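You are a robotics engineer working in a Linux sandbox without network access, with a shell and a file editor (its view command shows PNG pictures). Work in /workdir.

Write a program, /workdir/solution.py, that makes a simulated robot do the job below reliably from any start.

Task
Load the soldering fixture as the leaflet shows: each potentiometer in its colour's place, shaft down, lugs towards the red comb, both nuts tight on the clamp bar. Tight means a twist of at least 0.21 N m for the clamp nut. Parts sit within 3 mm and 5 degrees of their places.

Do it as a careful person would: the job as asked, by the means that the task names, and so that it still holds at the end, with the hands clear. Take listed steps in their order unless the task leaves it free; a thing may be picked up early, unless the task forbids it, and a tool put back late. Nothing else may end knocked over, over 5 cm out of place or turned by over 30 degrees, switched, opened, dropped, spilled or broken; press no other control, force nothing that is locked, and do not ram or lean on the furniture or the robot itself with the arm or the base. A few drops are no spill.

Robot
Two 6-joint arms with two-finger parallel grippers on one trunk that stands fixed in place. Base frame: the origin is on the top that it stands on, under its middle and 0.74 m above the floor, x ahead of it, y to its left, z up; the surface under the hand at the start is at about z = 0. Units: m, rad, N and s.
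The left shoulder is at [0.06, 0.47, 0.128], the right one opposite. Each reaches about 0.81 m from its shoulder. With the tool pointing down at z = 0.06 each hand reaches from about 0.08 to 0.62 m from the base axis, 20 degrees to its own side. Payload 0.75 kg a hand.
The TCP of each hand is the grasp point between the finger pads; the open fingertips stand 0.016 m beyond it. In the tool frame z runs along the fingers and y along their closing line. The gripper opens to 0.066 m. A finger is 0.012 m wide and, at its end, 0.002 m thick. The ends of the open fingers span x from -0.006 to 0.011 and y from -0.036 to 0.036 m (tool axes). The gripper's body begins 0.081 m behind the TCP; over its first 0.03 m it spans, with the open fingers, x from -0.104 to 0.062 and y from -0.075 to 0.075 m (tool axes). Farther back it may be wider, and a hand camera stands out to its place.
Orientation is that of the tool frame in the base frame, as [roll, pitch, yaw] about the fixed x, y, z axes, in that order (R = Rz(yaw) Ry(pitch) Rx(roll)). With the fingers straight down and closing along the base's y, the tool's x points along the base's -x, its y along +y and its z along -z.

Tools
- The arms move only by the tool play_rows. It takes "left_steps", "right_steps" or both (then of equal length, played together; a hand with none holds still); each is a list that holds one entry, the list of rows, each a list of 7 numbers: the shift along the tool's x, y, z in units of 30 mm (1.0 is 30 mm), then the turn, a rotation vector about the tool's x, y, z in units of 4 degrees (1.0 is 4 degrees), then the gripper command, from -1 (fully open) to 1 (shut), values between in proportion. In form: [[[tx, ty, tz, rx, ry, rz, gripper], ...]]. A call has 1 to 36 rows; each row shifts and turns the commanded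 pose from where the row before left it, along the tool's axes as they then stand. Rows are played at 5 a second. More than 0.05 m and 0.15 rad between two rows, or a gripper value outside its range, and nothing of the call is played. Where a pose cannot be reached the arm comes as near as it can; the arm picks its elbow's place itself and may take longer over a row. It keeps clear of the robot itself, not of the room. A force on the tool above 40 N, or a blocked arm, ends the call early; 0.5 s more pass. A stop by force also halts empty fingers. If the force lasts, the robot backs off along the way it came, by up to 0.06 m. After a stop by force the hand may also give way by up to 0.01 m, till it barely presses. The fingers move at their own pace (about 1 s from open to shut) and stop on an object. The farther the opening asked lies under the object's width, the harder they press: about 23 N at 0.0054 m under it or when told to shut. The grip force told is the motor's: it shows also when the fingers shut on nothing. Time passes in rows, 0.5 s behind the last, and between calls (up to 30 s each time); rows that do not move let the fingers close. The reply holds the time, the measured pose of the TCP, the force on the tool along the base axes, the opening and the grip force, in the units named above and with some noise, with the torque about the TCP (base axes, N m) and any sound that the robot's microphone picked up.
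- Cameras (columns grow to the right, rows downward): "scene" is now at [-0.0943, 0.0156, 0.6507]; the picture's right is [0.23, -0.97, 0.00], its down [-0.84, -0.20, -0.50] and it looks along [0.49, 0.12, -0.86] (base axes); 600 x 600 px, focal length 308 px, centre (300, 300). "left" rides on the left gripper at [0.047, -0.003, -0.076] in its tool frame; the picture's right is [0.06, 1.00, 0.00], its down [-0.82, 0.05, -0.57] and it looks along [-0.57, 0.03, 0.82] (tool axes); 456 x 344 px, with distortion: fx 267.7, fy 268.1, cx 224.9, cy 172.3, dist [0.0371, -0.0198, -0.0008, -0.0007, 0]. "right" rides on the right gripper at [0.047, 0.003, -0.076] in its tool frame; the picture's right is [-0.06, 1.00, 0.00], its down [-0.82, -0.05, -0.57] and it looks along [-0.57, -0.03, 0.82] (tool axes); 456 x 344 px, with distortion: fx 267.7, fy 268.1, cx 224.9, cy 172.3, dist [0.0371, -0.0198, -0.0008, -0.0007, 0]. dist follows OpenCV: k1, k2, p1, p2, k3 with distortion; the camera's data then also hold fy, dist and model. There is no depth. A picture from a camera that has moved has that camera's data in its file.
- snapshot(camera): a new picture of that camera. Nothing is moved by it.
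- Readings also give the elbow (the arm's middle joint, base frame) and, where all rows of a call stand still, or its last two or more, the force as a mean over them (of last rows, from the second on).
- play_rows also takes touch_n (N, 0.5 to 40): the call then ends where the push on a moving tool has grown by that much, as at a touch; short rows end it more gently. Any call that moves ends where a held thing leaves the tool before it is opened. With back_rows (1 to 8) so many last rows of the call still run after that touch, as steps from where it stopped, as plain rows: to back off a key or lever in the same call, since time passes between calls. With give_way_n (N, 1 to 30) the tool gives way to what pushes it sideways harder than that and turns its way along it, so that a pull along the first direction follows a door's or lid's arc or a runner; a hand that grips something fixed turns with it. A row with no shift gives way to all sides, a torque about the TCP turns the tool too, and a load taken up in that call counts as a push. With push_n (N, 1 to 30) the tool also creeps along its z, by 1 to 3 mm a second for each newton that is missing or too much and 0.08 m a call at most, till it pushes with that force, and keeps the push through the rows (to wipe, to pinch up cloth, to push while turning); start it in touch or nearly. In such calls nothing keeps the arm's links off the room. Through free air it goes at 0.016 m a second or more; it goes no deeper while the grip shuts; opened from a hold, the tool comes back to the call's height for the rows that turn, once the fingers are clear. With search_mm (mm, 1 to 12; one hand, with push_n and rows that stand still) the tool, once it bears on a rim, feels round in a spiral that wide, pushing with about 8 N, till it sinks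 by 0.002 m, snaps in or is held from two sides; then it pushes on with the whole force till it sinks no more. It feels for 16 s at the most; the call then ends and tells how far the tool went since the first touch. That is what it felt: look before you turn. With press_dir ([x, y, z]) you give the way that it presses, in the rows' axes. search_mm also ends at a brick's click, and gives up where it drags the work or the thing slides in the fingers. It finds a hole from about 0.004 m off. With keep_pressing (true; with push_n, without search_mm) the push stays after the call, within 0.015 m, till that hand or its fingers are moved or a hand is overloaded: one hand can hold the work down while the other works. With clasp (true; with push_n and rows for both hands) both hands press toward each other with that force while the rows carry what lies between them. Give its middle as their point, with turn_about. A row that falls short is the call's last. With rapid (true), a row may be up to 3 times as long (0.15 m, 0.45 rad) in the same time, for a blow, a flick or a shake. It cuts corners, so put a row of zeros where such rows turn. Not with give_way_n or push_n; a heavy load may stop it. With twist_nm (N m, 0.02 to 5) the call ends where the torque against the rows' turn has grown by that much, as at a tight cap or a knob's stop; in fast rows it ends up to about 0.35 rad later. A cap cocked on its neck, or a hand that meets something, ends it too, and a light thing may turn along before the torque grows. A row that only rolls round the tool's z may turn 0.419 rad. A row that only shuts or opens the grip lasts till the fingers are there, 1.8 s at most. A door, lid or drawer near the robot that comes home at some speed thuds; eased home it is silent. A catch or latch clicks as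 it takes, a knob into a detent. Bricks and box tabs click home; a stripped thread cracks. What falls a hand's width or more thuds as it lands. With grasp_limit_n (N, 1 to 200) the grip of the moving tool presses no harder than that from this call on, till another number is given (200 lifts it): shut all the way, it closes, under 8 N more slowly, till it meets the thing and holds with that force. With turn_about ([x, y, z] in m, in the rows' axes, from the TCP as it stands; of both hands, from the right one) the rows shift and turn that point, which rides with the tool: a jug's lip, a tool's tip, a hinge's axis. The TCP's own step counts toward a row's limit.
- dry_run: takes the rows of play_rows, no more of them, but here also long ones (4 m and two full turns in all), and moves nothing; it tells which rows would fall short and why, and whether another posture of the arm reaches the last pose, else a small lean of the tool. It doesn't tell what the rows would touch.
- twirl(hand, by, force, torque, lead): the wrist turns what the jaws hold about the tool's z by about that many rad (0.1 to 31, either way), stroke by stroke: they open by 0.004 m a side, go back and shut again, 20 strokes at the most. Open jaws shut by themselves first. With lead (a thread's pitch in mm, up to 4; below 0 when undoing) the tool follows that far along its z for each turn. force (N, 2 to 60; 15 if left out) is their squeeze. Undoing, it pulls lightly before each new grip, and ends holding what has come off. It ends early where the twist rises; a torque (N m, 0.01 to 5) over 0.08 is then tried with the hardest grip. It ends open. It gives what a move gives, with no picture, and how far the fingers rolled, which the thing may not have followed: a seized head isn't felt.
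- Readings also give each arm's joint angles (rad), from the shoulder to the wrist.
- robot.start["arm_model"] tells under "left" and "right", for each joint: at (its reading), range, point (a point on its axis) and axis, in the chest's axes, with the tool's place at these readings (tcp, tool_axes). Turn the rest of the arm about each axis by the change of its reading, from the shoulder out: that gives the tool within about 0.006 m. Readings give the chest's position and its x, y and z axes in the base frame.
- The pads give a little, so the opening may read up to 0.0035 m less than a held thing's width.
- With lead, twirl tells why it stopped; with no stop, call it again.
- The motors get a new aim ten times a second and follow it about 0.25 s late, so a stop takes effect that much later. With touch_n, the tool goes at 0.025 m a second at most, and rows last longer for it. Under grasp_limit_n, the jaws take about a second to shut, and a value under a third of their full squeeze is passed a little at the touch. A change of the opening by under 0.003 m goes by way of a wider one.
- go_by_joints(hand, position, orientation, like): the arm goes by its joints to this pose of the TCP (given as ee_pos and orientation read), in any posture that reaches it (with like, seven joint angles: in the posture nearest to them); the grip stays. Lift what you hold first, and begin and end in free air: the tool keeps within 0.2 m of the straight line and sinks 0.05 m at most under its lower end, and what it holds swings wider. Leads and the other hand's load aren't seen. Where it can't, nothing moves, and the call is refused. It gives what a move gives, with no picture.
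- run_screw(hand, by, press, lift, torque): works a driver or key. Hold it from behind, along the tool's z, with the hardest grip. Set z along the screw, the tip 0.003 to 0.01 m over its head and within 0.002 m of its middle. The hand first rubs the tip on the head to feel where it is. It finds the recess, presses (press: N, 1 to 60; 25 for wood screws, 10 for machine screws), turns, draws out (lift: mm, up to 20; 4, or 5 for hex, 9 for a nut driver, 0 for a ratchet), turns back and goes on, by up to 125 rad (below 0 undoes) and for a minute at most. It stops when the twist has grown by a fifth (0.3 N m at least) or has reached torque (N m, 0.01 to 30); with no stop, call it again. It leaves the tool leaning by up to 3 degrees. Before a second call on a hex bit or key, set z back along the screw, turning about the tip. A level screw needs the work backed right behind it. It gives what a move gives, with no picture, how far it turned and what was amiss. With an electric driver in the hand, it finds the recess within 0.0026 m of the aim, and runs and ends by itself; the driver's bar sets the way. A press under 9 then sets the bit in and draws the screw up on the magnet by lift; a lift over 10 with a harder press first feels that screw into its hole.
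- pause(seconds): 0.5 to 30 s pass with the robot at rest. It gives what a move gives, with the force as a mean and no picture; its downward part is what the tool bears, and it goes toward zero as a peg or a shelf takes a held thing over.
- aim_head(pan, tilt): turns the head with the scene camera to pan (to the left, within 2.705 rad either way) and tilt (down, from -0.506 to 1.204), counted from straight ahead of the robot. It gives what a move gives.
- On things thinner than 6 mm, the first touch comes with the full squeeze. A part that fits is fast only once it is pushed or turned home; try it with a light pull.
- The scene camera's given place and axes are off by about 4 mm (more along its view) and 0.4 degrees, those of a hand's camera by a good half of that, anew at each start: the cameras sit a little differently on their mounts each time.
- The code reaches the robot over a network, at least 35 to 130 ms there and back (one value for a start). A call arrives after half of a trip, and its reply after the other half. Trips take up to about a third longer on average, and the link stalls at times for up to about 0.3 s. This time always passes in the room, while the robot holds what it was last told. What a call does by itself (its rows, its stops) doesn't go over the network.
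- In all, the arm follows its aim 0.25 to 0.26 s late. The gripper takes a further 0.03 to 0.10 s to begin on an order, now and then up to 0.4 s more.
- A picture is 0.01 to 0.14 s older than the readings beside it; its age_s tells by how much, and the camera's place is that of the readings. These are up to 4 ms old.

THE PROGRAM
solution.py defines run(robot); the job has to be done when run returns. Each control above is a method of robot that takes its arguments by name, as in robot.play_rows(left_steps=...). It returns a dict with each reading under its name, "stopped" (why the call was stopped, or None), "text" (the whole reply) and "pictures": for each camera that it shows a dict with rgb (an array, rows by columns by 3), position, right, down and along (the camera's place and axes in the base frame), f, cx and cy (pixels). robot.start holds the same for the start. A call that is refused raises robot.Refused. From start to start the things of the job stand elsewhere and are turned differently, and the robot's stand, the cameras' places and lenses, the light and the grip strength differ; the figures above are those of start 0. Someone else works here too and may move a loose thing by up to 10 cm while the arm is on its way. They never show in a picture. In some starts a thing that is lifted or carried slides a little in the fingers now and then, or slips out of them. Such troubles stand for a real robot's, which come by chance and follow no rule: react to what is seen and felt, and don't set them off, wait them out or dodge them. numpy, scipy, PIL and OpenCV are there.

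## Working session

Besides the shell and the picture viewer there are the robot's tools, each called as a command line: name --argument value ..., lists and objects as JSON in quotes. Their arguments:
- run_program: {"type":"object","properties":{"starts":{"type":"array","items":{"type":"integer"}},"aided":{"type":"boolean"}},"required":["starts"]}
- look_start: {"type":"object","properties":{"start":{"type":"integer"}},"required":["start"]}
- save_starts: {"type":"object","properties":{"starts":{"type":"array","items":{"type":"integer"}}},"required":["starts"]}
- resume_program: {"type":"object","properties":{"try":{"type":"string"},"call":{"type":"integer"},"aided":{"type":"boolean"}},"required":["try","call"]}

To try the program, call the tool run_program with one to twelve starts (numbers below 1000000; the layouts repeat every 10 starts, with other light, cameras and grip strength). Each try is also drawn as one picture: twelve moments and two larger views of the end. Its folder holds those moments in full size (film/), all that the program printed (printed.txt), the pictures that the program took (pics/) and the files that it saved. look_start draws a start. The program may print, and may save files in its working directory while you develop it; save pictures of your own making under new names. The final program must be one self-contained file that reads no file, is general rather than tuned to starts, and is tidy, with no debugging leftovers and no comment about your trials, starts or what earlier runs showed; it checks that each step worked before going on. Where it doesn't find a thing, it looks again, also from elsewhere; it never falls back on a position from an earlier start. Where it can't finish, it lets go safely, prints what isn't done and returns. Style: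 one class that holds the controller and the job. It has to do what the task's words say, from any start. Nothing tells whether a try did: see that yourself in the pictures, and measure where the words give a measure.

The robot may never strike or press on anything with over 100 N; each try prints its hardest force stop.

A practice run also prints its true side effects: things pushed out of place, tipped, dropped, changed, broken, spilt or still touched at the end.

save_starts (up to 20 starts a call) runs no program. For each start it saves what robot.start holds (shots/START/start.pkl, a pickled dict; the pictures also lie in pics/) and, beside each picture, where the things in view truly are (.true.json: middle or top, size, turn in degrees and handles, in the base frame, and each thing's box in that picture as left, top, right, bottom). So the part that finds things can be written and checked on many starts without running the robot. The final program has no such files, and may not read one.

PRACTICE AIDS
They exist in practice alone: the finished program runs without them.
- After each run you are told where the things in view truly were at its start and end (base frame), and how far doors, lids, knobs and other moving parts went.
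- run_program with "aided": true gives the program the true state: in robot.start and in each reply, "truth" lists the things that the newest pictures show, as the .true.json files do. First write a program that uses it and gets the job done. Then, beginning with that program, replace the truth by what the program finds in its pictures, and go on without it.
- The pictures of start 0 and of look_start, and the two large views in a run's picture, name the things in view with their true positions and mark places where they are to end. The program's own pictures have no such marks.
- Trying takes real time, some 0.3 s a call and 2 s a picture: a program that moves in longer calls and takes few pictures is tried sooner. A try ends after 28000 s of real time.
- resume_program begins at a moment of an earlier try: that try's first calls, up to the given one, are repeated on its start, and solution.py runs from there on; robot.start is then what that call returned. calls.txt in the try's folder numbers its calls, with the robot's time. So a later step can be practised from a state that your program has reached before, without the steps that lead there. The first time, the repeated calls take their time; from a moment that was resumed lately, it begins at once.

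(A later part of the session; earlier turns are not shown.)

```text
truly, at the start (base frame, m): nest bar middle [0.263, -0.116, 0.013], turned -1.0 degrees; clamp bar middle [0.293, -0.173, 0.007], turned 4.0 degrees; lead comb middle [0.341, -0.227, 0.014], turned -178.0 degrees; green potentiometer middle [0.1, 0.209, 0.016], turned -79.0 degrees; green potentiometer middle [0.316, 0.497, 0.016], turned 124.0 degrees; blue potentiometer middle [0.416, 0.293, 0.016], turned 110.0 degrees; green potentiometer middle [0.428, 0.186, 0.016], turned -167.0 degrees; blue potentiometer middle [0.175, 0.152, 0.016], turned -172.0 degrees; blue potentiometer middle [0.435, 0.429, 0.016], turned 26.0 degrees; green potentiometer middle [0.367, 0.313, 0.016], turned -60.0 degrees; blue potentiometer middle [0.414, 0.038, 0.016], turned -50.0 degrees; clamp nut middle [0.156, 0.296, 0.008], turned 12.0 degrees; clamp nut middle [0.159, 0.001, 0.008], turned 83.0 degrees; potentiometer rack middle [0.288, 0.405, 0.012], turned -90.0 degrees; fixture leaflet middle [0.582, 0.13, 0.133], turned -90.0 degrees; diode box middle [0.553, 0.528, 0.021], turned -92.0 degrees
truly, at the end (base frame, m): nest bar middle [0.298, 0.13, 0.025], turned -90.0 degrees; clamp bar middle [0.097, -0.096, 0.007], turned 1.0 degrees; lead comb middle [0.233, 0.13, 0.026], turned -90.0 degrees; green potentiometer middle [0.293, 0.238, 0.03], turned -90.0 degrees; green potentiometer middle [0.292, 0.052, 0.03], turned -90.0 degrees; blue potentiometer middle [0.292, 0.083, 0.03], turned -90.0 degrees; green potentiometer middle [0.292, 0.145, 0.03], turned -90.0 degrees; blue potentiometer middle [0.293, 0.115, 0.03], turned -90.0 degrees; blue potentiometer middle [0.293, 0.021, 0.03],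 turned -90.0 degrees; green potentiometer middle [0.292, 0.207, 0.03], turned -90.0 degrees; blue potentiometer middle [0.293, 0.176, 0.03], turned -90.0 degrees; clamp nut middle [0.156, 0.296, 0.008], turned 12.0 degrees; clamp nut middle [0.159, 0.001, 0.008], turned 83.0 degrees; potentiometer rack middle [0.288, 0.405, 0.012], turned -90.0 degrees; dimmer board middle [0.308, -0.365, 0.029], turned 0.0 degrees; spacer middle [0.273, -0.468, 0.017], turned 90.0 degrees
132.0, -5.0], 'rack': [282.0, 409.0, 0.0], 'clamp': [100.0, -91.0, 0.0], 'green 4': [302.0, 242.0, 0.0], 'nut 9': [150.0, 301.0, 0.0], 'nut 10': [150.0, 5.0, -0.0]}
[450 744s] CHECKPOINT advance 9 450
trouble: the left camera has no clear view
[450 744s] CHECKPOINT recover 450
[452 747s]   fit 155 ['scene'] {'plate': 0.98, 'rack': 0.99, 'clamp': 0.88, 'comb': 0.86, 'nest': 0.43, 'nut 9': 1.0, 'nut 10': 1.0}
[452 747s]   fit 156 ['scene'] {'clamp': 0.73}
[452 747s] SURVEY {'plate': [290.0, 134.0, 0.0], 'leaflet': [477.0, 132.0, -5.0], 'rack': [282.0, 409.0, 0.0], 'clamp': [156.0, -90.0, 0.0], 'green 4': [302.0, 242.0, 0.0], 'nut 9': [150.0, 301.0, 0.0], 'nut 10': [150.0, 5.0, -0.0]}
[452 747s] CHECKPOINT advance 9 452
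trouble: the left camera has no clear view
[452 747s] CHECKPOINT recover 452
[454 751s]   fit 157 ['scene'] {'plate': 0.98, 'rack': 0.99, 'clamp': 0.73, 'comb': 0.86, 'nest': 0.43, 'nut 9': 1.0, 'nut 10': 1.0}
[454 751s]   fit 158 ['scene'] {'clamp': 0.73}
[454 751s] SURVEY {'plate': [290.0, 134.0, 0.0], 'leaflet': [477.0, 132.0, -5.0], 'rack': [282.0, 409.0, 0.0], 'clamp': [156.0, -90.0, 0.0], 'green 4': [303.0, 242.0, 0.0], 'nut 9': [150.0, 301.0, 0.0], 'nut 10': [150.0, 5.0, -0.0]}
[454 751s] CHECKPOINT advance 9 454
trouble: the left camera has no clear view
[454 751s] CHECKPOINT recover 454
[456 754s]   fit 159 ['scene'] {'plate': 0.98, 'rack': 0.99, 'clamp': 0.73, 'comb': 0.86, 'nest': 0.45, 'nut 9': 1.0, 'nut 10': 1.0}
[456 754s]   fit 160 ['scene'] {'clamp': 0.7}
[456 754s] SURVEY {'plate': [290.0, 134.0, 0.0], 'leaflet': [477.0, 132.0, -5.0], 'rack': [282.0, 409.0, 0.0], 'clamp': [168.0, -90.0, 0.0], 'green 4': [302.0, 242.0, 0.0], 'nut 9': [150.0, 301.0, 0.0], 'nut 10': [150.0, 5.0, -0.0]}
[456 754s] CHECKPOINT advance 9 456
trouble: the left camera has no clear view
[456 754s] CHECKPOINT recover 456
[458 758s]   fit 161 ['scene'] {'plate': 0.98, 'rack': 0.99, 'clamp': 0.7, 'comb': 0.86, 'nest': 0.43, 'nut 9': 1.0, 'nut 10': 1.0}
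[458 758s]   fit 162 ['scene'] {'clamp': 0.7}
[458 758s] SURVEY {'plate': [290.0, 134.0, 0.0], 'leaflet': [477.0, 132.0, -5.0], 'rack': [282.0, 409.0, 0.0], 'clamp': [170.0, -90.0, 0.0], 'green 4': [302.0, 242.0, 0.0], 'nut 9': [150.0, 301.0, 0.0], 'nut 10': [150.0, 5.0, -0.0]}
[458 758s] CHECKPOINT advance 9 458
trouble: the left camera has no clear view
Not done: the green potentiometer for place 1, the clamp bar, the left nut, the right nut, tightening the right nut, tightening the left nut
wall 01:19:10

start 39: the program ran to its end; ended at 1144 s after 680 calls; force stops 0; side effects: none; picture: runs/026_start39/film.png
truly, at the start (base frame, m): nest bar middle [0.259, -0.085, 0.013], turned -12.0 degrees; clamp bar middle [0.244, -0.18, 0.007], turned -8.0 degrees; lead comb middle [0.285, -0.262, 0.014], turned -2.0 degrees; green potentiometer middle [0.254, 0.522, 0.016], turned 112.0 degrees; green potentiometer middle [0.556, 0.381, 0.016], turned -153.0 degrees; blue potentiometer middle [0.417, 0.258, 0.016], turned -105.0 degrees; green potentiometer middle [0.4, 0.188, 0.016], turned 15.0 degrees; blue potentiometer middle [0.31, 0.472, 0.016], turned -8.0 degrees; blue potentiometer middle [0.164, 0.118, 0.016], turned 121.0 degrees; green potentiometer middle [0.409, 0.496, 0.016], turned 20.0 degrees; blue potentiometer middle [0.461, 0.257, 0.016], turned -18.0 degrees; clamp nut middle [0.455, 0.322, 0.008], turned -88.0 degrees; clamp nut middle [0.472, 0.104, 0.008], turned -176.0 degrees; thumb nut middle [0.388, -0.468, 0.008], turned 90.0 degrees; spacer middle [0.323, -0.468, 0.017], turned 90.0 degrees; thumb nut middle [0.453, -0.468, 0.008], turned 90.0 degrees
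truly, at the end (base frame, m): nest bar middle [0.348, 0.13, 0.025], turned -90.0 degrees; clamp bar middle [0.349, 0.129, 0.053], turned -90.0 degrees; lead comb middle [0.283, 0.13, 0.026], turned -90.0 degrees; green potentiometer middle [0.342, 0.053, 0.03], turned -90.0 degrees; blue potentiometer middle [0.342, 0.022, 0.03], turned -91.0 degrees; blue potentiometer middle [0.343, 0.083, 0.03], turned -90.0 degrees; clamp nut middle [0.348, -0.012, 0.067], turned 7.0 degrees; clamp nut middle [0.348, 0.272, 0.068], turned 125.0 degrees; potentiometer rack middle [0.338, 0.405, 0.012], turned -90.0 degrees; dimmer board middle [0.358, -0.365, 0.029], turned 0.0 degrees; spacer middle [0.323, -0.468, 0.017], turned 90.0 degrees; spacer middle [0.258, -0.468, 0.017], turned 90.0 degrees; thumb nut middle [0.388, -0.468, 0.008], turned 90.0 degrees; thumb nut middle [0.453, -0.468, 0.008], turned 90.0 degrees; dimmer case middle [0.293, -0.66, 0.032], turned -90.0 degrees; eyelet box middle [0.608, -0.373, 0.028], turned -94.0 degrees
s]   glide l 5  dq [-3.81 -1.04  2.52  1.24  0.12  2.48] miss mm [-1.87 -0.54 -0.17] F [0.9, -1.6, 1.7]
[664 1122s]   glide l 1  dq [ 1.32 -0.8  -9.75 -0.8   8.49 -0.16] miss mm [ 0.68 -0.    3.37] F [5.6, -7.1, 0.0]
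[665 1123s]   glide l 1  dq [-1.05 -3.   -1.23 -1.81  3.36  1.58] miss mm [-0.96 -0.25  2.04] F [5.2, -7.7, 0.7]
[666 1124s]   glide l 1  dq [ 0.08 -2.67  6.88 -4.21 -5.08  2.01] miss mm [-0.84 -0.14 -0.57] F [4.3, -6.7, 0.6]
[667 1125s]   glide l 1  dq [ 0.05 -7.33  2.41  1.03 -4.58  0.8 ] miss mm [ 0.57 -0.51  3.39] F [4.9, -7.6, 0.4]
[668 1126s]   glide l 1  dq [-0.43 -0.78  1.6   0.76 -0.54 -6.47] miss mm [-0.17  0.13 -0.04] F [4.0, -6.6, 0.3]
[668 1126s]  settled -0.34 0.08 0.03 0.47 0.51 0.53
[669 1127s]   grip left 0 0.0276 30.2
[670 1128s] STROKE True 0.66/27.0
[671 1129s]   grip left 0.0404 0.04 0.0
[672 1130s]   route left 0.018000000000000002 2 [343.1  222.8  118.77] [-0.7   0.1   1.82 -0.04  1.21 -1.25] 0.0
[673 1134s]   glide l 11  dq [  0.61  12.65 -24.29   0.44  18.44   0.32] miss mm [ 2.86 -2.03  2.13] F [2.5, -2.7, 0.8]
[674 1135s]   grip left 0.066 0.066 0.0
[675 1135s]   fit 154 ['left'] {'plate': 0.99, 'rack': 1.0, 'clamp': 0.95, 'comb': 0.76, 'nest': 0.89, 'nut 9': 0.95} dl 0.52 -0.36 -0.44 -0.10 0.14 -0.03
[675 1135s]   route left 0.018000000000000002 2 [343.07 127.81 118.76] [-0.86  0.31  1.51 -0.03  1.3  -1.41] 0.0
[676 1137s]   glide l 5  dq [ 5.4   2.92 -5.39  1.32 -1.14  5.76] miss mm [3.1  0.42 0.28] F [-2.1, 3.1, -1.6]
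[677 1137s]   fit 155 ['left'] {'plate': 1.0, 'clamp': 0.97, 'comb': 0.76, 'nest': 0.9, 'blue 6': 0.73} dl 0.28 -0.70 -0.12 -0.14 -0.11 -0.05
[677 1137s]   route left 0.018000000000000002 2 [343.04  32.83 118.75] [-0.98  0.59  1.06 -0.04  1.47 -1.53] 0.0
[678 1140s]   glide l 6  dq [-3.51 -4.49 11.21  2.5  -8.54  0.08] miss mm [-1.53 -0.08 -1.03] F [-3.7, 4.8, -1.3]
[679 1140s]   fit 156 ['left'] {'plate': 1.0, 'clamp': 0.96, 'comb': 0.45, 'nest': 0.87, 'green 1': 0.82, 'blue 7': 0.55, 'nut 10': 0.75} dl -0.13 -0.46 -0.08 -0.07 0.08 -0.01
[679 1140s] SITS clamp True 1.02 0.18 0.49 0.27 -0.05 -0.10
[679 1140s] SITS nut 9 True -0.22 -0.12 0.42 -0.21 0.29 -0.00
[679 1140s] SITS nut 10 True 0.20 0.04 -0.06 0.00 0.18 0.01
[679 1140s]   route left 0.018000000000000002 2 [330. 420. 280.] [-0.16 -0.27  1.69 -0.04  1.71 -0.18] 0.0
[680 1144s]   glide l 13  dq [  1.97  16.46 -24.3   -2.09  10.4    0.65] miss mm [ 4.1  -0.55  2.64] F [2.4, -0.7, 1.1]
The fixture is loaded and both nuts are tight.
wall 01:27:24

start 40: the program ran to its end; ended at 1066 s after 661 calls; force stops 0; side effects: none; picture: runs/026_start40/film.png
truly, at the start (base frame, m): nest bar middle [0.205, -0.105, 0.013], turned -4.0 degrees; clamp bar middle [0.225, -0.197, 0.007], turned 13.0 degrees; lead comb middle [0.294, -0.278, 0.014], turned -177.0 degrees; green potentiometer middle [0.141, 0.342, 0.016], turned 21.0 degrees; green potentiometer middle [0.395, 0.313, 0.016], turned 61.0 degrees; blue potentiometer middle [0.352, 0.523, 0.016], turned 94.0 degrees; green potentiometer middle [0.389, 0.175, 0.016], turned 38.0 degrees; blue potentiometer middle [0.44, 0.332, 0.016], turned -13.0 degrees; blue potentiometer middle [0.343, 0.28, 0.016], turned 44.0 degrees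; green potentiometer middle [0.247, 0.542, 0.016], turned 86.0 degrees; blue potentiometer middle [0.157, 0.233, 0.016], turned -151.0 degrees; clamp nut middle [0.138, 0.082, 0.008], turned 68.0 degrees; clamp nut middle [0.377, 0.122, 0.008], turned 94.0 degrees; thumb nut middle [0.403, -0.468, 0.008], turned 90.0 degrees; thumb nut middle [0.338, -0.468, 0.008], turned 90.0 degrees; spacer middle [0.273, -0.468, 0.017], turned 90.0 degrees
truly, at the end (base frame, m): nest bar middle [0.298, 0.129, 0.025], turned -90.0 degrees; clamp bar middle [0.298, 0.13, 0.053], turned 90.0 degrees; lead comb middle [0.233, 0.13, 0.026], turned -90.0 degrees; blue potentiometer middle [0.292, 0.021, 0.03], turned -90.0 degrees; blue potentiometer middle [0.292, 0.083, 0.03], turned -90.0 degrees; green potentiometer middle [0.292, 0.051, 0.03], turned -89.0 degrees; clamp nut middle [0.298, -0.012, 0.067], turned -118.0 degrees; clamp nut middle [0.298, 0.272, 0.067], turned -85.0 degrees; dimmer board middle [0.308, -0.365, 0.029], turned 0.0 degrees; potentiometer rack middle [0.288, 0.405, 0.012], turned -90.0 degrees; spacer middle [0.273, -0.468, 0.017], turned 90.0 degrees; thumb nut middle [0.338, -0.468, 0.008], turned 90.0 degrees; thumb nut middle [0.403, -0.468, 0.008], turned 90.0 degrees; spacer middle [0.208, -0.468, 0.017], turned 90.0 degrees; eyelet box middle [0.558, -0.373, 0.028], turned -94.0 degrees; diode box middle [0.553, 0.528, 0.021], turned -92.0 degrees
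 0.46] 0.0
[644 1042s]   glide l 11  dq [-12.7   -8.97  16.13   2.    -6.21 -13.05] miss mm [-6.64 -1.27  0.04] F [-3.6, 6.9, -1.7]
[645 1042s]   fit 142 ['left'] {'plate': 1.0, 'clamp': 0.94, 'comb': 0.94, 'nest': 0.93, 'blue 6': 0.13, 'nut 10': 0.91} dl 0.35 -0.19 -0.30 -0.17 -0.08 -0.17
[646 1044s]   glide l 4  dq [-5.69  1.39 -2.34  0.46  2.95 -8.13] miss mm [-2.72 -1.27 -0.05] F [0.7, -1.2, 1.4]
[648 1047s]   glide l 1  dq [  0.48  -7.32  11.16  -1.95  -9.9  -11.78] miss mm [-0.23  0.18  0.64] F [3.0, -7.6, -0.3]
[649 1048s]   glide l 1  dq [-0.19 -1.03  2.81  0.18 -1.84  1.5 ] miss mm [-0.17  0.18 -0.28] F [3.9, -7.5, 0.5]
[649 1048s]  settled -0.12 0.35 0.26 0.20 0.43 -0.00
[650 1049s]   grip left 0 0.0272 33.4
[651 1049s] STROKE True 0.54/28.3
[652 1050s]   grip left 0.0404 0.0402 0.1
[653 1052s]   route left 0.018000000000000002 2 [299.78 227.84 118.11] [-0.79  0.01  1.94  0.03  1.23 -1.31] 0.0
[654 1055s]   glide l 10  dq [  2.73   6.14 -12.77  -5.26   8.12   7.28] miss mm [ 1.58 -1.6   1.46] F [2.9, -2.2, 0.5]
[655 1056s]   grip left 0.066 0.066 0.1
[656 1056s]   fit 143 ['left'] {'plate': 0.99, 'rack': 0.99, 'clamp': 0.96, 'comb': 0.57, 'nest': 0.94, 'nut 9': 0.93} dl 0.45 -0.02 -0.17 -0.11 0.10 -0.02
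[656 1056s]   route left 0.018000000000000002 2 [300.46 132.85 118.1 ] [-0.96  0.24  1.63  0.04  1.31 -1.48] 0.0
[657 1059s]   glide l 5  dq [ 2.17  1.3  -6.97 -0.19  8.96  5.12] miss mm [0.81 0.36 1.46] F [-2.7, 3.7, -0.8]
[658 1059s]   fit 144 ['left'] {'plate': 1.0, 'rack': 1.0, 'clamp': 0.98, 'comb': 0.58, 'nest': 0.91, 'blue 5': 0.45, 'blue 7': 0.7} dl 0.18 -0.45 0.05 -0.07 -0.01 -0.00
[658 1059s]   route left 0.018000000000000002 2 [301.14  37.86 118.1 ] [-1.07  0.51  1.21  0.03  1.47 -1.59] 0.0
[659 1061s]   glide l 6  dq [-3.18 -1.58  9.95 -2.38 -7.85 -0.16] miss mm [-2.19 -0.3  -2.17] F [-1.9, 3.9, -1.4]
[660 1061s]   fit 145 ['left'] {'plate': 1.0, 'clamp': 1.0, 'comb': 0.44, 'nest': 0.9, 'green 3': 0.73, 'blue 6': 1.0, 'nut 10': 0.79} dl 0.22 -0.19 -0.10 0.05 -0.04 -0.02
[660 1061s] SITS clamp True -0.21 -0.09 0.26 -0.51 -0.12 0.02
[660 1061s] SITS nut 9 True -0.60 -0.43 0.28 -0.14 0.10 -0.00
[660 1061s] SITS nut 10 True -0.44 -0.09 -0.05 -0.14 -0.13 -0.02
[660 1061s]   route left 0.018000000000000002 2 [330. 420. 280.] [-0.2  -0.25  1.67  0.03  1.76 -0.19] 0.0
[661 1066s]   glide l 13  dq [  2.65  13.72 -15.21   6.24   5.65  -4.99] miss mm [3.59 1.37 0.63] F [3.3, -0.1, 1.3]
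The fixture is loaded and both nuts are tight.
wall 01:26:06
```

```bash
cd /workdir && cp -r src src_026 && ls runs/026_start38 && python story.py 026_start38 | grep -v "leaflet \['new" | uniq -c | head -60
```

```text
calls.txt
cp_11.pkl
cp_153.pkl
cp_180.pkl
cp_203.pkl
cp_21.pkl
cp_228.pkl
cp_253.pkl
cp_297.pkl
cp_3.pkl
cp_325.pkl
cp_353.pkl
cp_378.pkl
cp_413.pkl
cp_417.pkl
cp_428.pkl
cp_432.pkl
cp_439.pkl
cp_442.pkl
cp_444.pkl
cp_446.pkl
cp_448.pkl
cp_450.pkl
cp_452.pkl
cp_454.pkl
cp_456.pkl
cp_458.pkl
cp_77.pkl
f001_left.jpg
f002_right.jpg
f003_scene.jpg
f004_scene.jpg
f005_scene.jpg
f006_scene.jpg
f007_scene.jpg
f008_scene.jpg
f009_scene.jpg
f010_scene.jpg
f011_scene.jpg
f012_right.jpg
f013_right.jpg
f014_right.jpg
f015_right.jpg
f016_left.jpg
f017_left.jpg
f018_left.jpg
f019_left.jpg
f020_right.jpg
f020_scene.jpg
f021_right.jpg
f021_scene.jpg
f022_left.jpg
f022_scene.jpg
f023_left.jpg
f023_right.jpg
f023_scene.jpg
f024_left.jpg
f024_right.jpg
f024_scene.jpg
f025_left.jpg
f025_right.jpg
f025_scene.jpg
f026_left.jpg
f027_right.jpg
f027_scene.jpg
f028_right.jpg
f028_scene.jpg
f029_left.jpg
f029_scene.jpg
f030_left.jpg
f030_right.jpg
f030_scene.jpg
f031_left.jpg
f031_right.jpg
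f031_scene.jpg
f032_left.jpg
f032_right.jpg
f032_scene.jpg
f033_left.jpg
f033_right.jpg
f033_scene.jpg
f034_left.jpg
f034_right.jpg
f034_scene.jpg
f035_left.jpg
f035_right.jpg
f035_scene.jpg
f036_left.jpg
f037_left.jpg
f038_left.jpg
f039_left.jpg
f040_left.jpg
f041_left.jpg
f042_left.jpg
f043_left.jpg
f044_left.jpg
f045_left.jpg
f046_left.jpg
f047_left.jpg
f048_left.jpg
f049_left.jpg
f050_left.jpg
f051_left.jpg
f052_left.jpg
f053_left.jpg
f054_left.jpg
f055_left.jpg
f056_left.jpg
f057_left.jpg
f058_left.jpg
f059_left.jpg
f060_left.jpg
f061_left.jpg
f062_left.jpg
f063_left.jpg
f064_left.jpg
f065_left.jpg
f066_left.jpg
f067_left.jpg
f068_left.jpg
f069_left.jpg
f070_left.jpg
f071_left.jpg
f072_left.jpg
f073_left.jpg
f074_left.jpg
f075_left.jpg
f076_left.jpg
f077_left.jpg
f078_left.jpg
f079_left.jpg
f080_left.jpg
f081_left.jpg
f082_left.jpg
f083_left.jpg
f084_left.jpg
f085_left.jpg
f086_left.jpg
f087_left.jpg
f088_left.jpg
f089_left.jpg
f090_left.jpg
f091_left.jpg
f092_left.jpg
f093_left.jpg
f094_left.jpg
f095_left.jpg
f096_left.jpg
f097_left.jpg
f098_left.jpg
f099_left.jpg
f100_left.jpg
f101_left.jpg
f102_left.jpg
f103_left.jpg
f104_left.jpg
f105_left.jpg
f106_left.jpg
f107_left.jpg
f108_left.jpg
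f109_left.jpg
f110_left.jpg
f111_left.jpg
f112_left.jpg
f113_left.jpg
f114_left.jpg
f115_left.jpg
f116_left.jpg
f117_left.jpg
f118_left.jpg
f119_left.jpg
f120_left.jpg
f121_left.jpg
f122_left.jpg
f123_left.jpg
f124_left.jpg
f125_left.jpg
f126_left.jpg
f127_left.jpg
f128_left.jpg
f129_left.jpg
f130_left.jpg
f131_right.jpg
f131_scene.jpg
f132_right.jpg
f132_scene.jpg
f133_left.jpg
f133_scene.jpg
f134_scene.jpg
f135_scene.jpg
f136_left.jpg
f137_left.jpg
f138_left.jpg
f139_left.jpg
f139_scene.jpg
f140_scene.jpg
f141_scene.jpg
f142_left.jpg
f143_left.jpg
f144_left.jpg
f145_scene.jpg
f146_scene.jpg
f147_scene.jpg
f148_scene.jpg
f149_scene.jpg
f150_scene.jpg
f151_scene.jpg
f152_scene.jpg
f153_scene.jpg
f154_scene.jpg
f155_scene.jpg
f156_scene.jpg
f157_scene.jpg
f158_scene.jpg
f159_scene.jpg
f160_scene.jpg
f161_scene.jpg
f162_scene.jpg
film
film.png
log.pkl
pics
printed.txt
solution.py
      1 == 026_start38
      1     trouble: the fingers did not get round the clamp part
      1 [417 687s] clamp [86, -94]->[166, -90]
      1     trouble: the clamp part has been moved
      1 [432 714s] clamp [166, -90]->[120, -91]
      1     trouble: the green potentiometer for place 1 does not sit right
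      1 [442 731s] clamp [120, -91]->[152, -91]  ; green 4 ['new']->[302, 242]
      1     trouble: the left camera has no clear view
      1 [444 734s] clamp [152, -91]->[108, -91]
      1     trouble: the left camera has no clear view
      1 [446 737s] clamp [108, -91]->[162, -90]
      2     trouble: the left camera has no clear view
      1 [450 744s] clamp [166, -90]->[100, -91]
      1     trouble: the left camera has no clear view
      1 [452 747s] clamp [100, -91]->[156, -90]
      4     trouble: the left camera has no clear view
```

View /workdir/runs/026_start38/film.png

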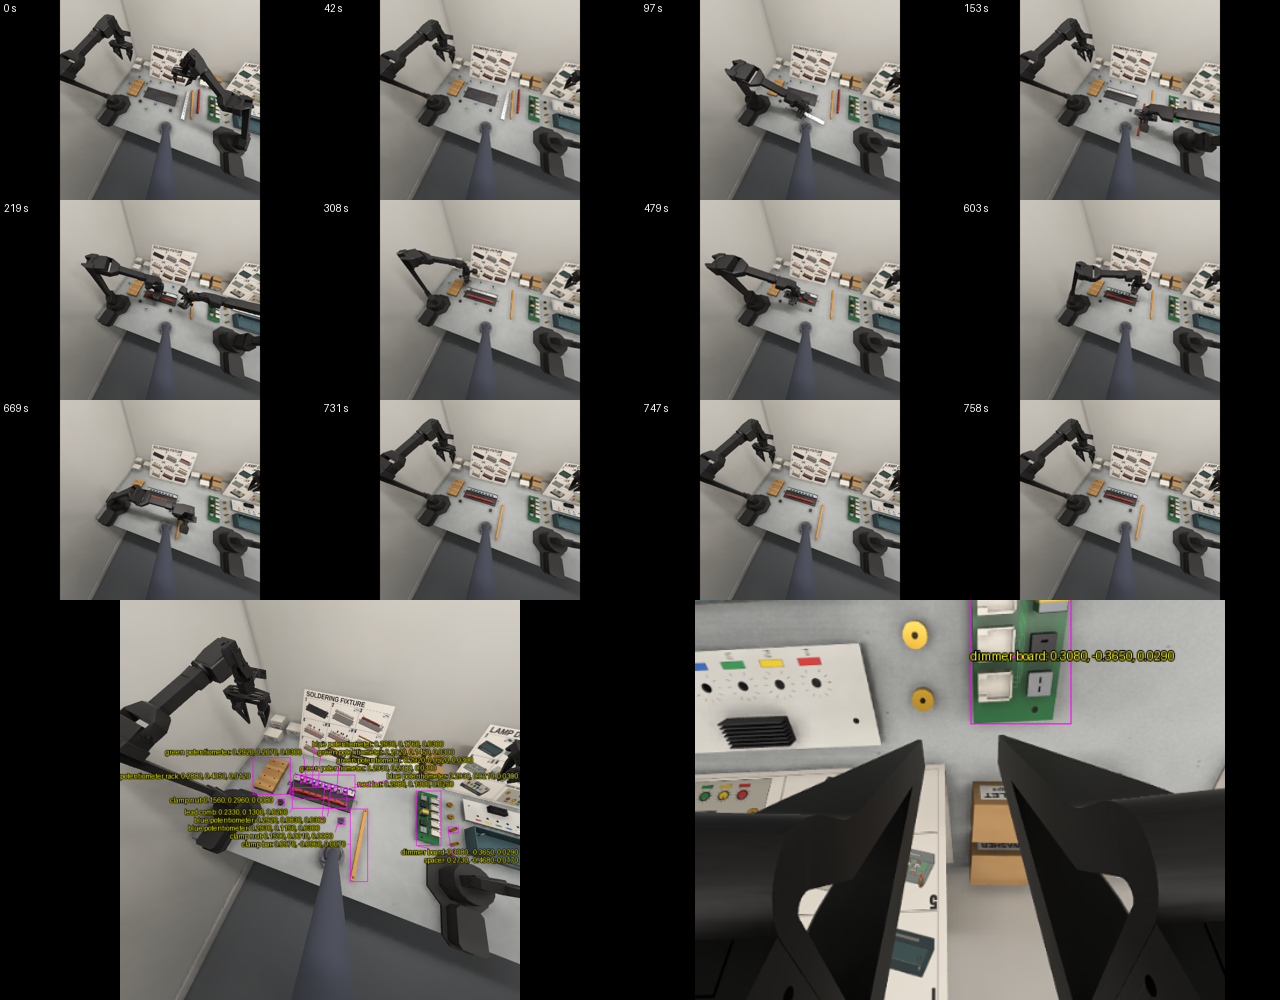

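```bash
cd /workdir && cat src/20_class.py
```

```text
class FixtureLoader:
    """The controller of both arms and the job."""

    MATCH = 0.55  # the share of an outline that must fit
    TOUCH = 6  # N of upward force that friction alone does not give
    STROKE, TORQUE = 5.0, 0.29  # rad of one stroke on a nut; N m at the wrist, friction included, that make it tight
    ARM_SPREAD = np.r_[np.array([0.7, 0.7, 1.0, 3, 3, 3]) * DEG, [7 * MM] * 3, [0.4 * DEG] * 3]
    PLAY_SPREAD = np.r_[[0.6 * MM] * 3, [0.15 * DEG] * 3]
    MOUNT_SPREAD = np.r_[[2.5 * MM] * 3, [0.25 * DEG] * 3]
    SCENE_SPREAD = np.r_[4 * MM, 4 * MM, 7 * MM, [0.45 * DEG] * 3]

    UPPER_ARM_BULK = bulk([((-15, -60, -30), (30, 60, 310)), ((0, -55, 270), (95, 55, 330))], 400)
    FOREARM_BULK = bulk([((-35, -45, -20), (35, 45, 330))], 60)
    TRUNK_BULK = bulk([((-55, -55, 0), (55, 55, 25)), ((-55, -36, 0), (36, 36, 115)),
                       ((-105, -30, 90), (-10, 30, 270)), ((-170, -30, 270), (-70, 30, 480))], 30)
    BASE_BULK = bulk([((-105, -48, 0), (105, 48, 20)), ((-48, -105, 0), (48, 105, 20)), ((-80, -80, 0), (80, 80, 20)),
                      ((-195, -60, 0), (72, 60, 80)), ((-50, -75, 0), (50, 75, 150))], 15)
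    UNKNOWN_POT_BULK = bulk([((-17, -17, 0), (17, 17, 34))])
    LEAFLET_BULK = bulk([((-218, 0, 0), (218, 120, 307))], 12)
    WALLS_BULK = bulk([((-900, -900, 0), (-460, 900, 900)), ((-900, 375, 0), (900, 900, 900))], 2000)
    CLUTTER_BULK = bulk([((-460, 215, 0), (-335, 375, 50)), ((-345, 300, 0), (-225, 375, 50)), ((240, 305, 0), (350, 375, 50)),
                         ((335, 215, 0), (580, 375, 50)), ((450, -130, 0), (900, 140, 14)), ((461, -120, 0), (900, 130, 45)),
                         ((580, 195, 0), (900, 375, 70)), ((580, 230, 0), (900, 375, 270))], 15)

    # Points in the tool frame, and how far the robot itself keeps each from the foot of its arm.
    KEEP_OFF = np.array([(0, 38, -31, 150), (0, -38, -31, 150), (64, 24, -78, 118), (64, -24, -78, 118), (-86, 0, -137, 166)]) * MM

    RISING_LAG = np.array([-2.5, 0, -3.5, -2, -3, -1.5]) * 1e-3
    FALLING_LAG = np.array([2.5, 4, 10.5, 3, 5.5, 3]) * 1e-3
    POSTURES = np.array([(-2.2, 2.2), (-1.2, 1.12), (0.55, 2.95), (-2.0, 2.0), (0.3, 2.08), (-2.92, 2.92)])

    def __init__(self, robot):
        self.robot = robot
        self.shapes = part_shapes()
        self.random = np.random.default_rng(0)
        self.state, self.covariance, self.slots = np.zeros(0), np.zeros((0, 0)), {}
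        self.things, self.count = {}, 0
        self.surface = pot_surface()
        self.arms = {hand: self.new_arm(hand) for hand in SIDE}
        self.set_slot("scene", self.SCENE_SPREAD)
        self.todo, self.uncalibrated = self.steps(), ["right", "left"]
        self.tried, self.setbacks, self.goal = [], [], np.eye(4)

    # ------------------------------------------------------------------ kinematics

    def new_arm(self, hand):
        start = self.robot.start
        model = start["arm_model"][hand]
        signs = np.array([-SIDE[hand], 1, 1, -SIDE[hand], 1, -SIDE[hand]])
        joints = [0, 1, 3, 4, 5, 6]
        self.set_slot(hand, self.ARM_SPREAD)
        self.set_slot(hand + " play", self.PLAY_SPREAD)
        self.set_slot(hand + " mount", self.MOUNT_SPREAD)
        q = signs * np.array(start[hand + "_joint angles"])[joints]
        return SimpleNamespace(
            shoulder=np.add(model["point"][1], start["chest position"]), signs=signs, joints=joints,
            q=q, seen_q=q, aim=q, aim_known=False, rising=np.ones(6, bool), learnt=np.zeros(6),
            grip=-1.0, opening=start[hand + "_opening"], push=0.0, twist=0.0,
            mount=inverse(self.read_pose(start, hand)) @ self.picture_pose(start["pictures"][hand]))

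    @staticmethod
    def read_pose(reply, hand):
        return frame(reply[hand + "_ee_pos"], Rotation.from_euler("xyz", reply[hand + "_orientation"]).as_rotvec())

    def links(self, hand, q):
        """Frames at the base, shoulder, elbow, forearm, wrist and TCP for these joint angles."""
        base = frame(self.arms[hand].shoulder, (0, 0, q[0]))
        shoulder = base @ spin(y=q[1])
        elbow = shoulder @ frame((ELBOW_OFFSET, 0, UPPER_ARM), (0, q[2], 0))
        forearm = elbow @ spin(z=q[3])
        wrist = forearm @ frame((0, 0, FOREARM), (0, q[4], 0))
        return base, shoulder, elbow, forearm, wrist, wrist @ frame((0, 0, WRIST_TO_TCP), (0, 0, q[5]))

    def joint_twists(self, hand, q):
        links = self.links(hand, q)
        axes = np.array([link[:3, axis] for link, axis in zip(links, (2, 1, 1, 2, 1, 2))])
        return np.vstack([np.cross([link[:3, 3] for link in links], axes).T, axes.T])

    def solve(self, hand, pose):
        """Joint angles (elbow up, wrist unflipped) that read as this pose, or None out of reach."""
        x, y, z = apply(pose, (0, 0, -WRIST_TO_TCP)) - self.arms[hand].shoulder
        upper, bend = np.hypot(UPPER_ARM, ELBOW_OFFSET), np.arctan2(ELBOW_OFFSET, UPPER_ARM)
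        cosine = (x * x + y * y + z * z - upper ** 2 - FOREARM ** 2) / (2 * upper * FOREARM)
        if abs(cosine) > 1:
            return None
        fold = np.arccos(cosine)
        base = np.arctan2(y, x)
        shoulder = np.arctan2(np.hypot(x, y), z) - np.arctan2(FOREARM * np.sin(fold), upper + FOREARM * cosine) - bend
        wrist = inverse(spin(z=base) @ spin(y=shoulder + fold + bend)) @ pose
        return np.array([base, shoulder, fold + bend, np.arctan2(wrist[1, 2], wrist[0, 2]),
                         np.arccos(np.clip(wrist[2, 2], -1, 1)), np.arctan2(wrist[2, 1], -wrist[2, 0])])

    def footing(self, hand):
        """How the arm stands off the frame that the pictures are measured in."""
        return frame(self.value(hand)[6:9], self.value(hand)[9:])

    def tool(self, hand, q=None):
        """Where the tool truly is at these readings, as far as is known."""
        error, play = self.value(hand), self.value(hand + " play")
        read = self.links(hand, (self.arms[hand].q if q is None else q) + error[:6])[-1]
        return self.footing(hand) @ read @ frame(play[:3], play[3:])

    def joints_for(self, hand, pose):
        """The readings at which the tool truly has this pose, or None."""
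        error, play = self.value(hand), self.value(hand + " play")
        q = self.solve(hand, inverse(self.footing(hand)) @ pose @ inverse(frame(play[:3], play[3:])))
        return None if q is None else q - error[:6]

    # ------------------------------------------------------------------ what is known

    def value(self, name):
        return self.state[self.slots[name]]

    def set_slot(self, name, spread):
        """Gives the state a fresh, independent block of unknowns."""
        if name not in self.slots:
            self.slots[name] = slice(len(self.state), len(self.state) + len(spread))
            self.state = np.pad(self.state, (0, len(spread)))
            self.covariance = np.pad(self.covariance, (0, len(spread)))
        self.state[self.slots[name]] = 0
        self.covariance[self.slots[name]] = self.covariance[:, self.slots[name]] = 0
        self.loosen(name, spread)

    def loosen(self, name, spread, about=None):
        """Adds uncertainty; for a thing it may be given in the axes of a frame that rides on it."""
        root = np.diag(spread) if about is None else adjoint(about) * spread
        self.covariance[self.slots[name], self.slots[name]] += root @ root.T

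    def put(self, name, kind, pose, spread, hand=None):
        """Notes a thing at a pose, in the room or in a hand's tool frame; spread is in mm and degrees."""
        self.things[name] = SimpleNamespace(kind=kind, anchor=pose, hand=hand, examined=bool(hand), seated=False)
        self.set_slot(name, in_units(spread))

    def forget(self, name):
        gone = self.slots.pop(name)
        keep = np.delete(np.arange(len(self.state)), gone)
        self.state, self.covariance = self.state[keep], self.covariance[np.ix_(keep, keep)]
        self.slots = {key: slot if slot.start < gone.start else slice(slot.start - 6, slot.stop - 6)
                      for key, slot in self.slots.items()}
        del self.things[name]

    def belief(self):
        """A copy of all that is known, to come back to."""
        return self.state.copy(), self.covariance.copy(), dict(self.things)

    def come_back(self, belief):
        self.state, self.covariance, self.things = (part.copy() for part in belief)

    def named(self, *kinds):
        return [name for name, thing in self.things.items() if thing.kind in kinds]

    def unexamined(self):
        """The potentiometers of which only the place is known."""
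        return [name for name in self.named(*COLOURS) if not self.things[name].examined]

    def local_pose(self, name):
        return self.things[name].anchor @ frame(self.value(name)[:3], self.value(name)[3:])

    def pose(self, name):
        hand = self.things[name].hand
        return self.tool(hand) @ self.local_pose(name) if hand else self.local_pose(name)

    def tool_twists(self, hand):
        """How each unknown moves the tool."""
        twists = np.zeros((6, len(self.state)))
        twists[:, self.slots[hand]] = np.hstack([self.joint_twists(hand, self.arms[hand].q + self.value(hand)[:6]),
                                                 np.eye(6)])
        twists[:, self.slots[hand + " play"]] = adjoint(self.tool(hand))
        return twists

    def thing_twists(self, name):
        hand = self.things[name].hand
        twists = self.tool_twists(hand) if hand else np.zeros((6, len(self.state)))
        twists[:, self.slots[name]] = adjoint(self.pose(name))
        return twists

    # ------------------------------------------------------------------ cameras

    @staticmethod
    def picture_pose(picture):
        axes = np.column_stack([picture["right"], picture["down"], picture["along"]])
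        return frame(picture["position"], Rotation.from_matrix(axes).as_rotvec())

    def make_view(self, camera, picture):
        rgb = cv2.GaussianBlur(picture["rgb"].astype(np.float32), (0, 0), 0.5)
        sample = rgb[::4, ::4].reshape(-1, 3)
        grey = np.median(sample[(sample.min(axis=1) > 0.65 * sample.max(axis=1)) & (sample[:, 1] >= np.median(sample))], axis=0)
        view = SimpleNamespace(
            camera=camera, slot="scene" if camera == "scene" else None,
            rgb=rgb * (140 / grey), noise=0.6 if camera == "scene" else 0.3,
            bias=(0.6, 0.6, 0.6) if camera == "scene" else (0.12, 0.12, 0.25),
            given=self.picture_pose(picture), focal=np.array([picture["f"], picture.get("fy", picture["f"])]),
            centre=np.array([picture["cx"], picture["cy"]]), lens=np.array(picture.get("dist", np.zeros(5)), float))
        for hand, arm in self.arms.items():
            kept = np.exp(-np.abs(arm.q - arm.seen_q) @ [2, 2, 2, 1, 1, 1])
            slot = self.slots[hand + " play"]
            self.state[slot] *= kept
            self.covariance[slot] *= kept
            self.covariance[:, slot] *= kept
            self.loosen(hand + " play", self.PLAY_SPREAD * np.sqrt(1 - kept ** 2))
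            arm.seen_q = arm.q
        return view

    def keep(self, view):
        """Lets a hand's picture stay in use after the arm has moved on."""
        view.given, view.slot = self.eye(view), "kept"
        self.set_slot("kept", in_units([1.2, 1.2, 1.2, 0.25, 0.25, 0.25]))

    def eye(self, view):
        """The camera's true pose."""
        if view.slot:
            return view.given @ frame(self.value(view.slot)[:3], self.value(view.slot)[3:])
        return self.tool(view.camera) @ self.mount(view.camera)

    def mount(self, hand):
        error = self.value(hand + " mount")
        return self.arms[hand].mount @ frame(error[:3], error[3:])

    def eye_twists(self, view):
        twists = np.zeros((6, len(self.state))) if view.slot else self.tool_twists(view.camera)
        twists[:, self.slots[view.slot or view.camera + " mount"]] = adjoint(self.eye(view))
        return twists

    @staticmethod
    def pixels(view, points):
        """Pixels of points in the camera's frame."""
        flat = np.clip(points[..., :2] / np.maximum(points[..., 2:], 1e-4), -1.5, 1.5)
        x, y = flat[..., 0], flat[..., 1]
        k1, k2, p1, p2, _ = view.lens
        r2 = x * x + y * y
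        radial = 1 + k1 * r2 + k2 * r2 * r2
        bent = np.stack([x * radial + 2 * p1 * x * y + p2 * (r2 + 2 * x * x),
                         y * radial + 2 * p2 * x * y + p1 * (r2 + 2 * y * y)], axis=-1)
        return bent * view.focal + view.centre

    def on_level(self, view, pixels, height):
        """Where the rays through these pixels meet a level plane."""
        flat = cv2.undistortPoints(((np.reshape(pixels, (-1, 1, 2)) - view.centre) / view.focal), np.eye(3), view.lens)
        eye = self.eye(view)
        rays = np.pad(flat[:, 0], ((0, 0), (0, 1)), constant_values=1) @ eye[:3, :3].T
        return eye[:3, 3] + rays * ((height - eye[2, 3]) / np.minimum(rays[:, 2:], -1e-3))

    def free_pixels(self, view, margin=3):
        """The part of a picture that the camera's own fingers leave free."""
        free = np.ones(view.rgb.shape[:2], np.uint8)
        if view.camera in SIDE:
            to_camera = inverse(self.mount(view.camera))
            for s in (-1, 1):
                corners = np.array([(16.5, 20, -28), (8, 0, 16), (-2.8, 0, 16), (-15, 2, -40)]) * MM
                corners[:, 1] = s * (corners[:, 1] + self.arms[view.camera].opening / 2)
                outer, near, far, inner = self.pixels(view, apply(to_camera, corners))
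                knuckle = near + (outer - near) * 46 / max(outer[1] - near[1], 1)
                outline = [near, far, far + 4 * (inner - far), (228 + s * 500, 700), knuckle + (s * 500, -15), knuckle]
                cv2.fillPoly(free, [np.int32(outline)], 0)
        return cv2.erode(free, np.ones((2 * margin + 1,) * 2, np.uint8), borderValue=0)

    def arm_bodies(self, hand, q=None, opening=None):
        """(pose, bulk) of an arm's upper arm, forearm and gripper."""
        q = self.arms[hand].q if q is None else q
        _, shoulder, elbow, *_ = self.footing(hand) @ self.links(hand, q + self.value(hand)[:6])
        opening = self.arms[hand].opening if opening is None else opening
        return [(shoulder, self.UPPER_ARM_BULK), (elbow, self.FOREARM_BULK),
                (self.tool(hand, q), gripper_bulk(round(opening / MM)))]

    def bodies(self, skip):
        """(pose, bulk) of all that is known but the arms and things named in `skip`."""
        vague = self.unexamined()
        found = [(self.pose(name), self.UNKNOWN_POT_BULK if name in vague else self.shapes[thing.kind])
                 for name, thing in self.things.items() if name not in skip]
        found += [(np.eye(4), self.TRUNK_BULK)] + [(self.footing(side) @ shift(*arm.shoulder[:2]), self.BASE_BULK)
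                                                   for side, arm in self.arms.items()]
        return found + [body for hand in SIDE if hand not in skip for body in self.arm_bodies(hand)]

    def hidden(self, origin, points, skip):
        """Which of these points in the room lie behind a known thing or an arm."""
        covered = np.zeros(len(points), bool)
        for pose, body in self.bodies(skip):
            to_local = inverse(pose)
            boxes = body.boxes + np.array([[0.6], [-0.6]]) * MM
            covered |= crossings(apply(to_local, origin), apply(to_local, points), boxes).min(axis=1) < 0.999
        return covered

    def uncovered(self, view, skip=()):
        """The pixels that no arm or known thing covers, but for those in `skip`."""
        free, to_camera = self.free_pixels(view), inverse(self.eye(view))
        for pose, body in self.bodies([view.camera, *skip]):
            for corners in body.boxes:
                points = apply(to_camera @ pose, box(*corners.T))
                if points[:, 2].min() < 0.01 < points[:, 2].max():
                    points = apply(to_camera @ pose, bulk([corners / MM], 15).cloud)
                if len(points := points[points[:, 2] > 0.01]):
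                    cv2.fillConvexPoly(free, cv2.convexHull(np.int32(self.pixels(view, points).round())), 0)
        return free

    # ------------------------------------------------------------------ matching outlines

    def outline(self, view, name):
        """The visible outline of a thing: pixels, outward normals and how the unknowns move them."""
        thing = self.things[name]
        model, eye = self.shapes[thing.kind], self.eye(view)
        relative = inverse(eye) @ self.pose(name)
        origin = inverse(relative)[:3, 3]
        sight = model.at - origin
        index = np.flatnonzero(np.sum(sight * model.face_a, 1) * np.sum(sight * model.face_b, 1) < 0)
        points = apply(relative, model.at[index])
        pixel = self.pixels(view, points)
        along = self.pixels(view, apply(relative, model.at[index] + model.along[index])) - pixel
        outward = unit(np.cross(sight[index], model.along[index]))
        outward *= np.sign(np.sum(outward * (model.face_a + model.face_b)[index], 1))[:, None]
        outward *= np.linalg.norm(sight[index], axis=1)[:, None] / view.focal[0]
        beside = model.at[index] + 1.5 * outward
        free = self.free_pixels(view) if not thing.kind.startswith("finger") else np.pad(
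            np.ones(np.subtract(view.rgb.shape[:2], 8)), 4)
        column, row = np.clip(pixel.round(), 0, np.subtract(free.shape[::-1], 1)).astype(int).T
        keep = (points[:, 2] > 0.02) & (free[row, column] > 0) & (model.rank[index] < np.linalg.norm(along, axis=1) / 2)
        behind = crossings(origin, model.at[index] + 0.4 * outward, model.boxes + np.array([[0.05], [-0.05]]) * MM)
        behind[model.owner[index, None] == np.arange(len(model.boxes))] = np.inf
        keep &= behind.min(axis=1) > np.where(model.owner[index] < 0, 0.98, 2)
        if thing.kind in COLOURS:
            keep &= (model.owner[index] >= 0) | (unit(sight[index])[:, 2] < -0.45)
        keep[keep] = ~self.hidden(eye[:3, 3], apply(self.pose(name), beside[keep]), [view.camera, name, *self.unexamined()])
        index, points, pixel = index[keep], points[keep], pixel[keep]
        normal = unit(along[keep][:, ::-1] * (1, -1))
        normal *= np.sign(np.sum(normal * (self.pixels(view, apply(relative, beside[keep])) - pixel), 1))[:, None]
        pull = np.column_stack([normal, -np.sum(normal * points[:, :2], 1) / points[:, 2]]) * view.focal[0] / points[:, 2:]
        return SimpleNamespace(name=name, view=view, pixel=pixel, normal=normal, tone=model.tone[index],
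                               crosswise=np.abs(unit(model.along[index])[:, 0]) < 0.5,
                               rough=np.hypot(1, KNURL * (thing.kind == "nut") * view.focal[0] / points[:, 2]),
                               rows=np.hstack([pull, np.cross(points, pull)]),
                               twists=adjoint(inverse(eye)) @ (self.thing_twists(name) - self.eye_twists(view)))

    def scan(self, edge, reach):
        """Reads the picture across each outline point: offsets, how well a sharp edge fits there, and its steepness."""
        offsets = np.arange(-reach - 5, reach + 5.1, 0.5)
        grid = edge.pixel[:, None] + offsets[:, None] * edge.normal[:, None]
        sideways = 0.7 * edge.normal[:, None, ::-1] * (1, -1)
        rgb = sum(cv2.remap(edge.view.rgb, np.float32(grid + k * sideways), None, cv2.INTER_LINEAR,
                            borderMode=cv2.BORDER_REPLICATE) for k in (-1, 0, 1)) / 3
        light = (rgb / 140) ** GAMMA
        fits = np.zeros((len(grid), len(offsets) - 18))
        for tone in set(edge.tone):
            level = tone_of(rgb[edge.tone == tone], tone)
            step, slope = level[:, 6:-12] - level[:, 12:-6], level[:, :-18] - level[:, 18:]
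            fits[edge.tone == tone] = step - np.maximum(slope - step, 0) * 0.6
        if not self.things[edge.name].kind.startswith("finger"):
            fits *= cv2.remap(self.free_pixels(edge.view, 2), np.float32(grid[:, 9:-9]), None, cv2.INTER_NEAREST)
        return offsets[9:-9], fits, np.linalg.norm(light[:, 10:-8] - light[:, 8:-10], axis=2)

    def find_edges(self, edge, limit):
        """Sets each outline point's distance to the edge that it most likely is, and the trust in that."""
        spread = np.sqrt(np.sum(edge.rows @ (edge.twists @ self.covariance @ edge.twists.T) * edge.rows, 1))
        spread = np.maximum(np.minimum(spread, limit), edge.rough)
        offsets, fits, steep = self.scan(edge, int(2.5 * spread.max() + 1))
        peak = np.zeros(steep.shape, bool)
        peak[:, 1:-1] = (steep[:, 1:-1] >= steep[:, :-2]) & (steep[:, 1:-1] > steep[:, 2:])
        fits = cv2.dilate(fits, np.ones((1, 5)))
        score = peak * np.clip(fits, 0, 0.8) * np.exp(-0.25 * (offsets / spread[:, None]) ** 2)
        rows, best = np.arange(len(score)), np.clip(score.argmax(axis=1), 1, len(offsets) - 2)
        before, at, after = (steep[rows, best + k] for k in (-1, 0, 1))
        edge.gap = offsets[best] + 0.25 * np.clip((before - after) / np.minimum(before - 2 * at + after, -1e-6), -1, 1)
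        edge.trust = peak[rows, best] * np.clip(fits[rows, best] * 4 - 0.6, 0, 1)
        edge.spread = spread

    def search(self, edges):
        """Moves the state to the best of many draws from its uncertainty, for outlines that may be far off."""
        values, vectors = np.linalg.eigh(self.covariance)
        root = vectors * np.sqrt(np.maximum(values, 0))
        moves = [edge.rows @ edge.twists @ root for edge in edges]
        _, sizes, basis = np.linalg.svd(np.vstack(moves), full_matrices=False)
        basis = basis[sizes > 0.7 * np.sqrt(sum(map(len, moves)))]
        if not len(basis):
            return
        moves = [move @ basis.T for move in moves]
        scans = [self.scan(edge, int(min(3.5 * np.linalg.norm(move, axis=1).max() + 3, 70))) for edge, move in zip(edges, moves)]
        draws, width = self.random.normal(size=(1500, len(basis))) * 1.2, 1.0
        for _ in range(7):
            score = -0.004 * np.sum(draws ** 2, axis=1)
            for move, (offsets, fits, _) in zip(moves, scans):
                blur = max(0.6 * width * np.sqrt(np.mean(np.sum(move ** 2, 1))), 1)
                thin = slice(None, None, len(move) // 120 + 1)
                field = cv2.GaussianBlur(np.clip(fits[thin], 0, 0.7), (int(3 * blur) * 2 + 1, 1), blur) * max(blur / 3, 1)
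                place = np.clip((draws @ move[thin].T - offsets[0]) * 2, 0, len(offsets) - 1).round().astype(int)
                score += field[np.arange(len(field)), place].mean(axis=1) * len(move) / sum(map(len, moves))
            best = draws[np.argsort(-score)[:30]]
            width *= 0.55
            draws = np.vstack([best, np.repeat(best, 25, axis=0) + self.random.normal(size=(750, len(basis))) * width * 0.6])
        self.state = self.state + root @ (best[0] @ basis)

    def outlines(self, views, names):
        found = [self.outline(view, name) for view in views for name in names if self.in_sight(view, name)]
        return [edge for edge in found if len(edge.pixel) >= 10]

    def in_sight(self, view, name):
        if view.camera == "scene" and self.things[name].kind in COLOURS:
            return False
        points = apply(inverse(self.eye(view)) @ self.pose(name), self.shapes[self.things[name].kind].at[::7])
        pixels = self.pixels(view, points[points[:, 2] > 0.02])
        return np.any(np.all((pixels > 0) & (pixels < view.rgb.shape[1::-1]), axis=1))

    def refine(self, views, names, prior):
        """One robust Kalman update from the outlines; returns the new covariance and each thing's matching share."""
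        spread = self.covariance
        edges, posterior = [], spread
        for limit in (4, 3, 1.5, 1):
            edges = self.outlines(views, names)
            for edge in edges:
                self.find_edges(edge, limit)
            origin = self.state.copy()
            for cut in (2.5, 1.6, 1.0, 1.0):
                information, pull = np.zeros_like(spread), np.zeros(len(prior))
                for edge in edges:
                    edge.miss = edge.gap - edge.rows @ (edge.twists @ (self.state - origin))
                    weight = edge.trust * np.clip(1 - (edge.miss / (cut * (edge.spread + 0.3))) ** 2, 0, 1) ** 2
                    weight /= edge.view.noise ** 2 * (1 + len(weight) / 80)
                    bias = np.column_stack([edge.normal, np.ones(len(weight))]) * edge.view.bias
                    weighted = edge.rows.T * weight
                    weighted -= weighted @ bias @ np.linalg.solve(np.eye(3) + bias.T * weight @ bias, bias.T * weight)
                    information += edge.twists.T @ (weighted @ edge.rows) @ edge.twists
                    pull += edge.twists.T @ (weighted @ (edge.gap + edge.rows @ (edge.twists @ (origin - prior))))
                posterior = np.linalg.solve(np.eye(len(prior)) + spread @ information, spread)
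                self.state = prior + posterior @ pull
        self.edges = edges
        return (posterior + posterior.T) / 2, {name: self.share([edge for edge in edges if edge.name == name])
                                               for name in dict.fromkeys(edge.name for edge in edges)}

    def share(self, edges):
        """The share of one thing's outline that matches; a bar's long edges do not make up for its ends."""
        hits = np.concatenate([(edge.trust > 0.2) & (np.abs(edge.miss) < edge.rough) for edge in edges])
        ends = hits[np.concatenate([edge.crosswise for edge in edges])]
        return min(hits.mean(), ends.mean() + 0.25 if self.things[edges[0].name].kind in BARS and len(ends) > 12 else 1)

    def fit(self, views, names, *searches):
        """Refines the state from these pictures, after a wide search for each group of things in `searches`.

        Returns the matching share of each thing in sight. Things that match badly leave the state as it is.
        """
        prior = self.state.copy()
        for group in searches:
            if edges := self.outlines(views, group):
                self.search(edges)
        covariance, match = self.refine(views, names, prior)
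        good = [name for name in match if match[name] >= self.MATCH]
        if not good:
            self.state, covariance = prior, self.covariance
        elif len(good) < len(match):
            covariance, again = self.refine(views, good, prior)
            match.update(again)
        self.covariance = covariance
        return match

    def fit_fingers(self, view):
        """Finds how the hand's camera sits, from the open fingers."""
        names = [f"finger{s}" for s in (-1, 1)]
        for name, s in zip(names, (-1, 1)):
            self.put(name, name, shift(y=s * self.arms[view.camera].opening / 2), [0.1, 0.1, 0.1, 0.2, 0.2, 0.2], view.camera)
        match = self.fit([view], names, names)
        for name in names:
            self.forget(name)
        return min(match.values(), default=0)
```

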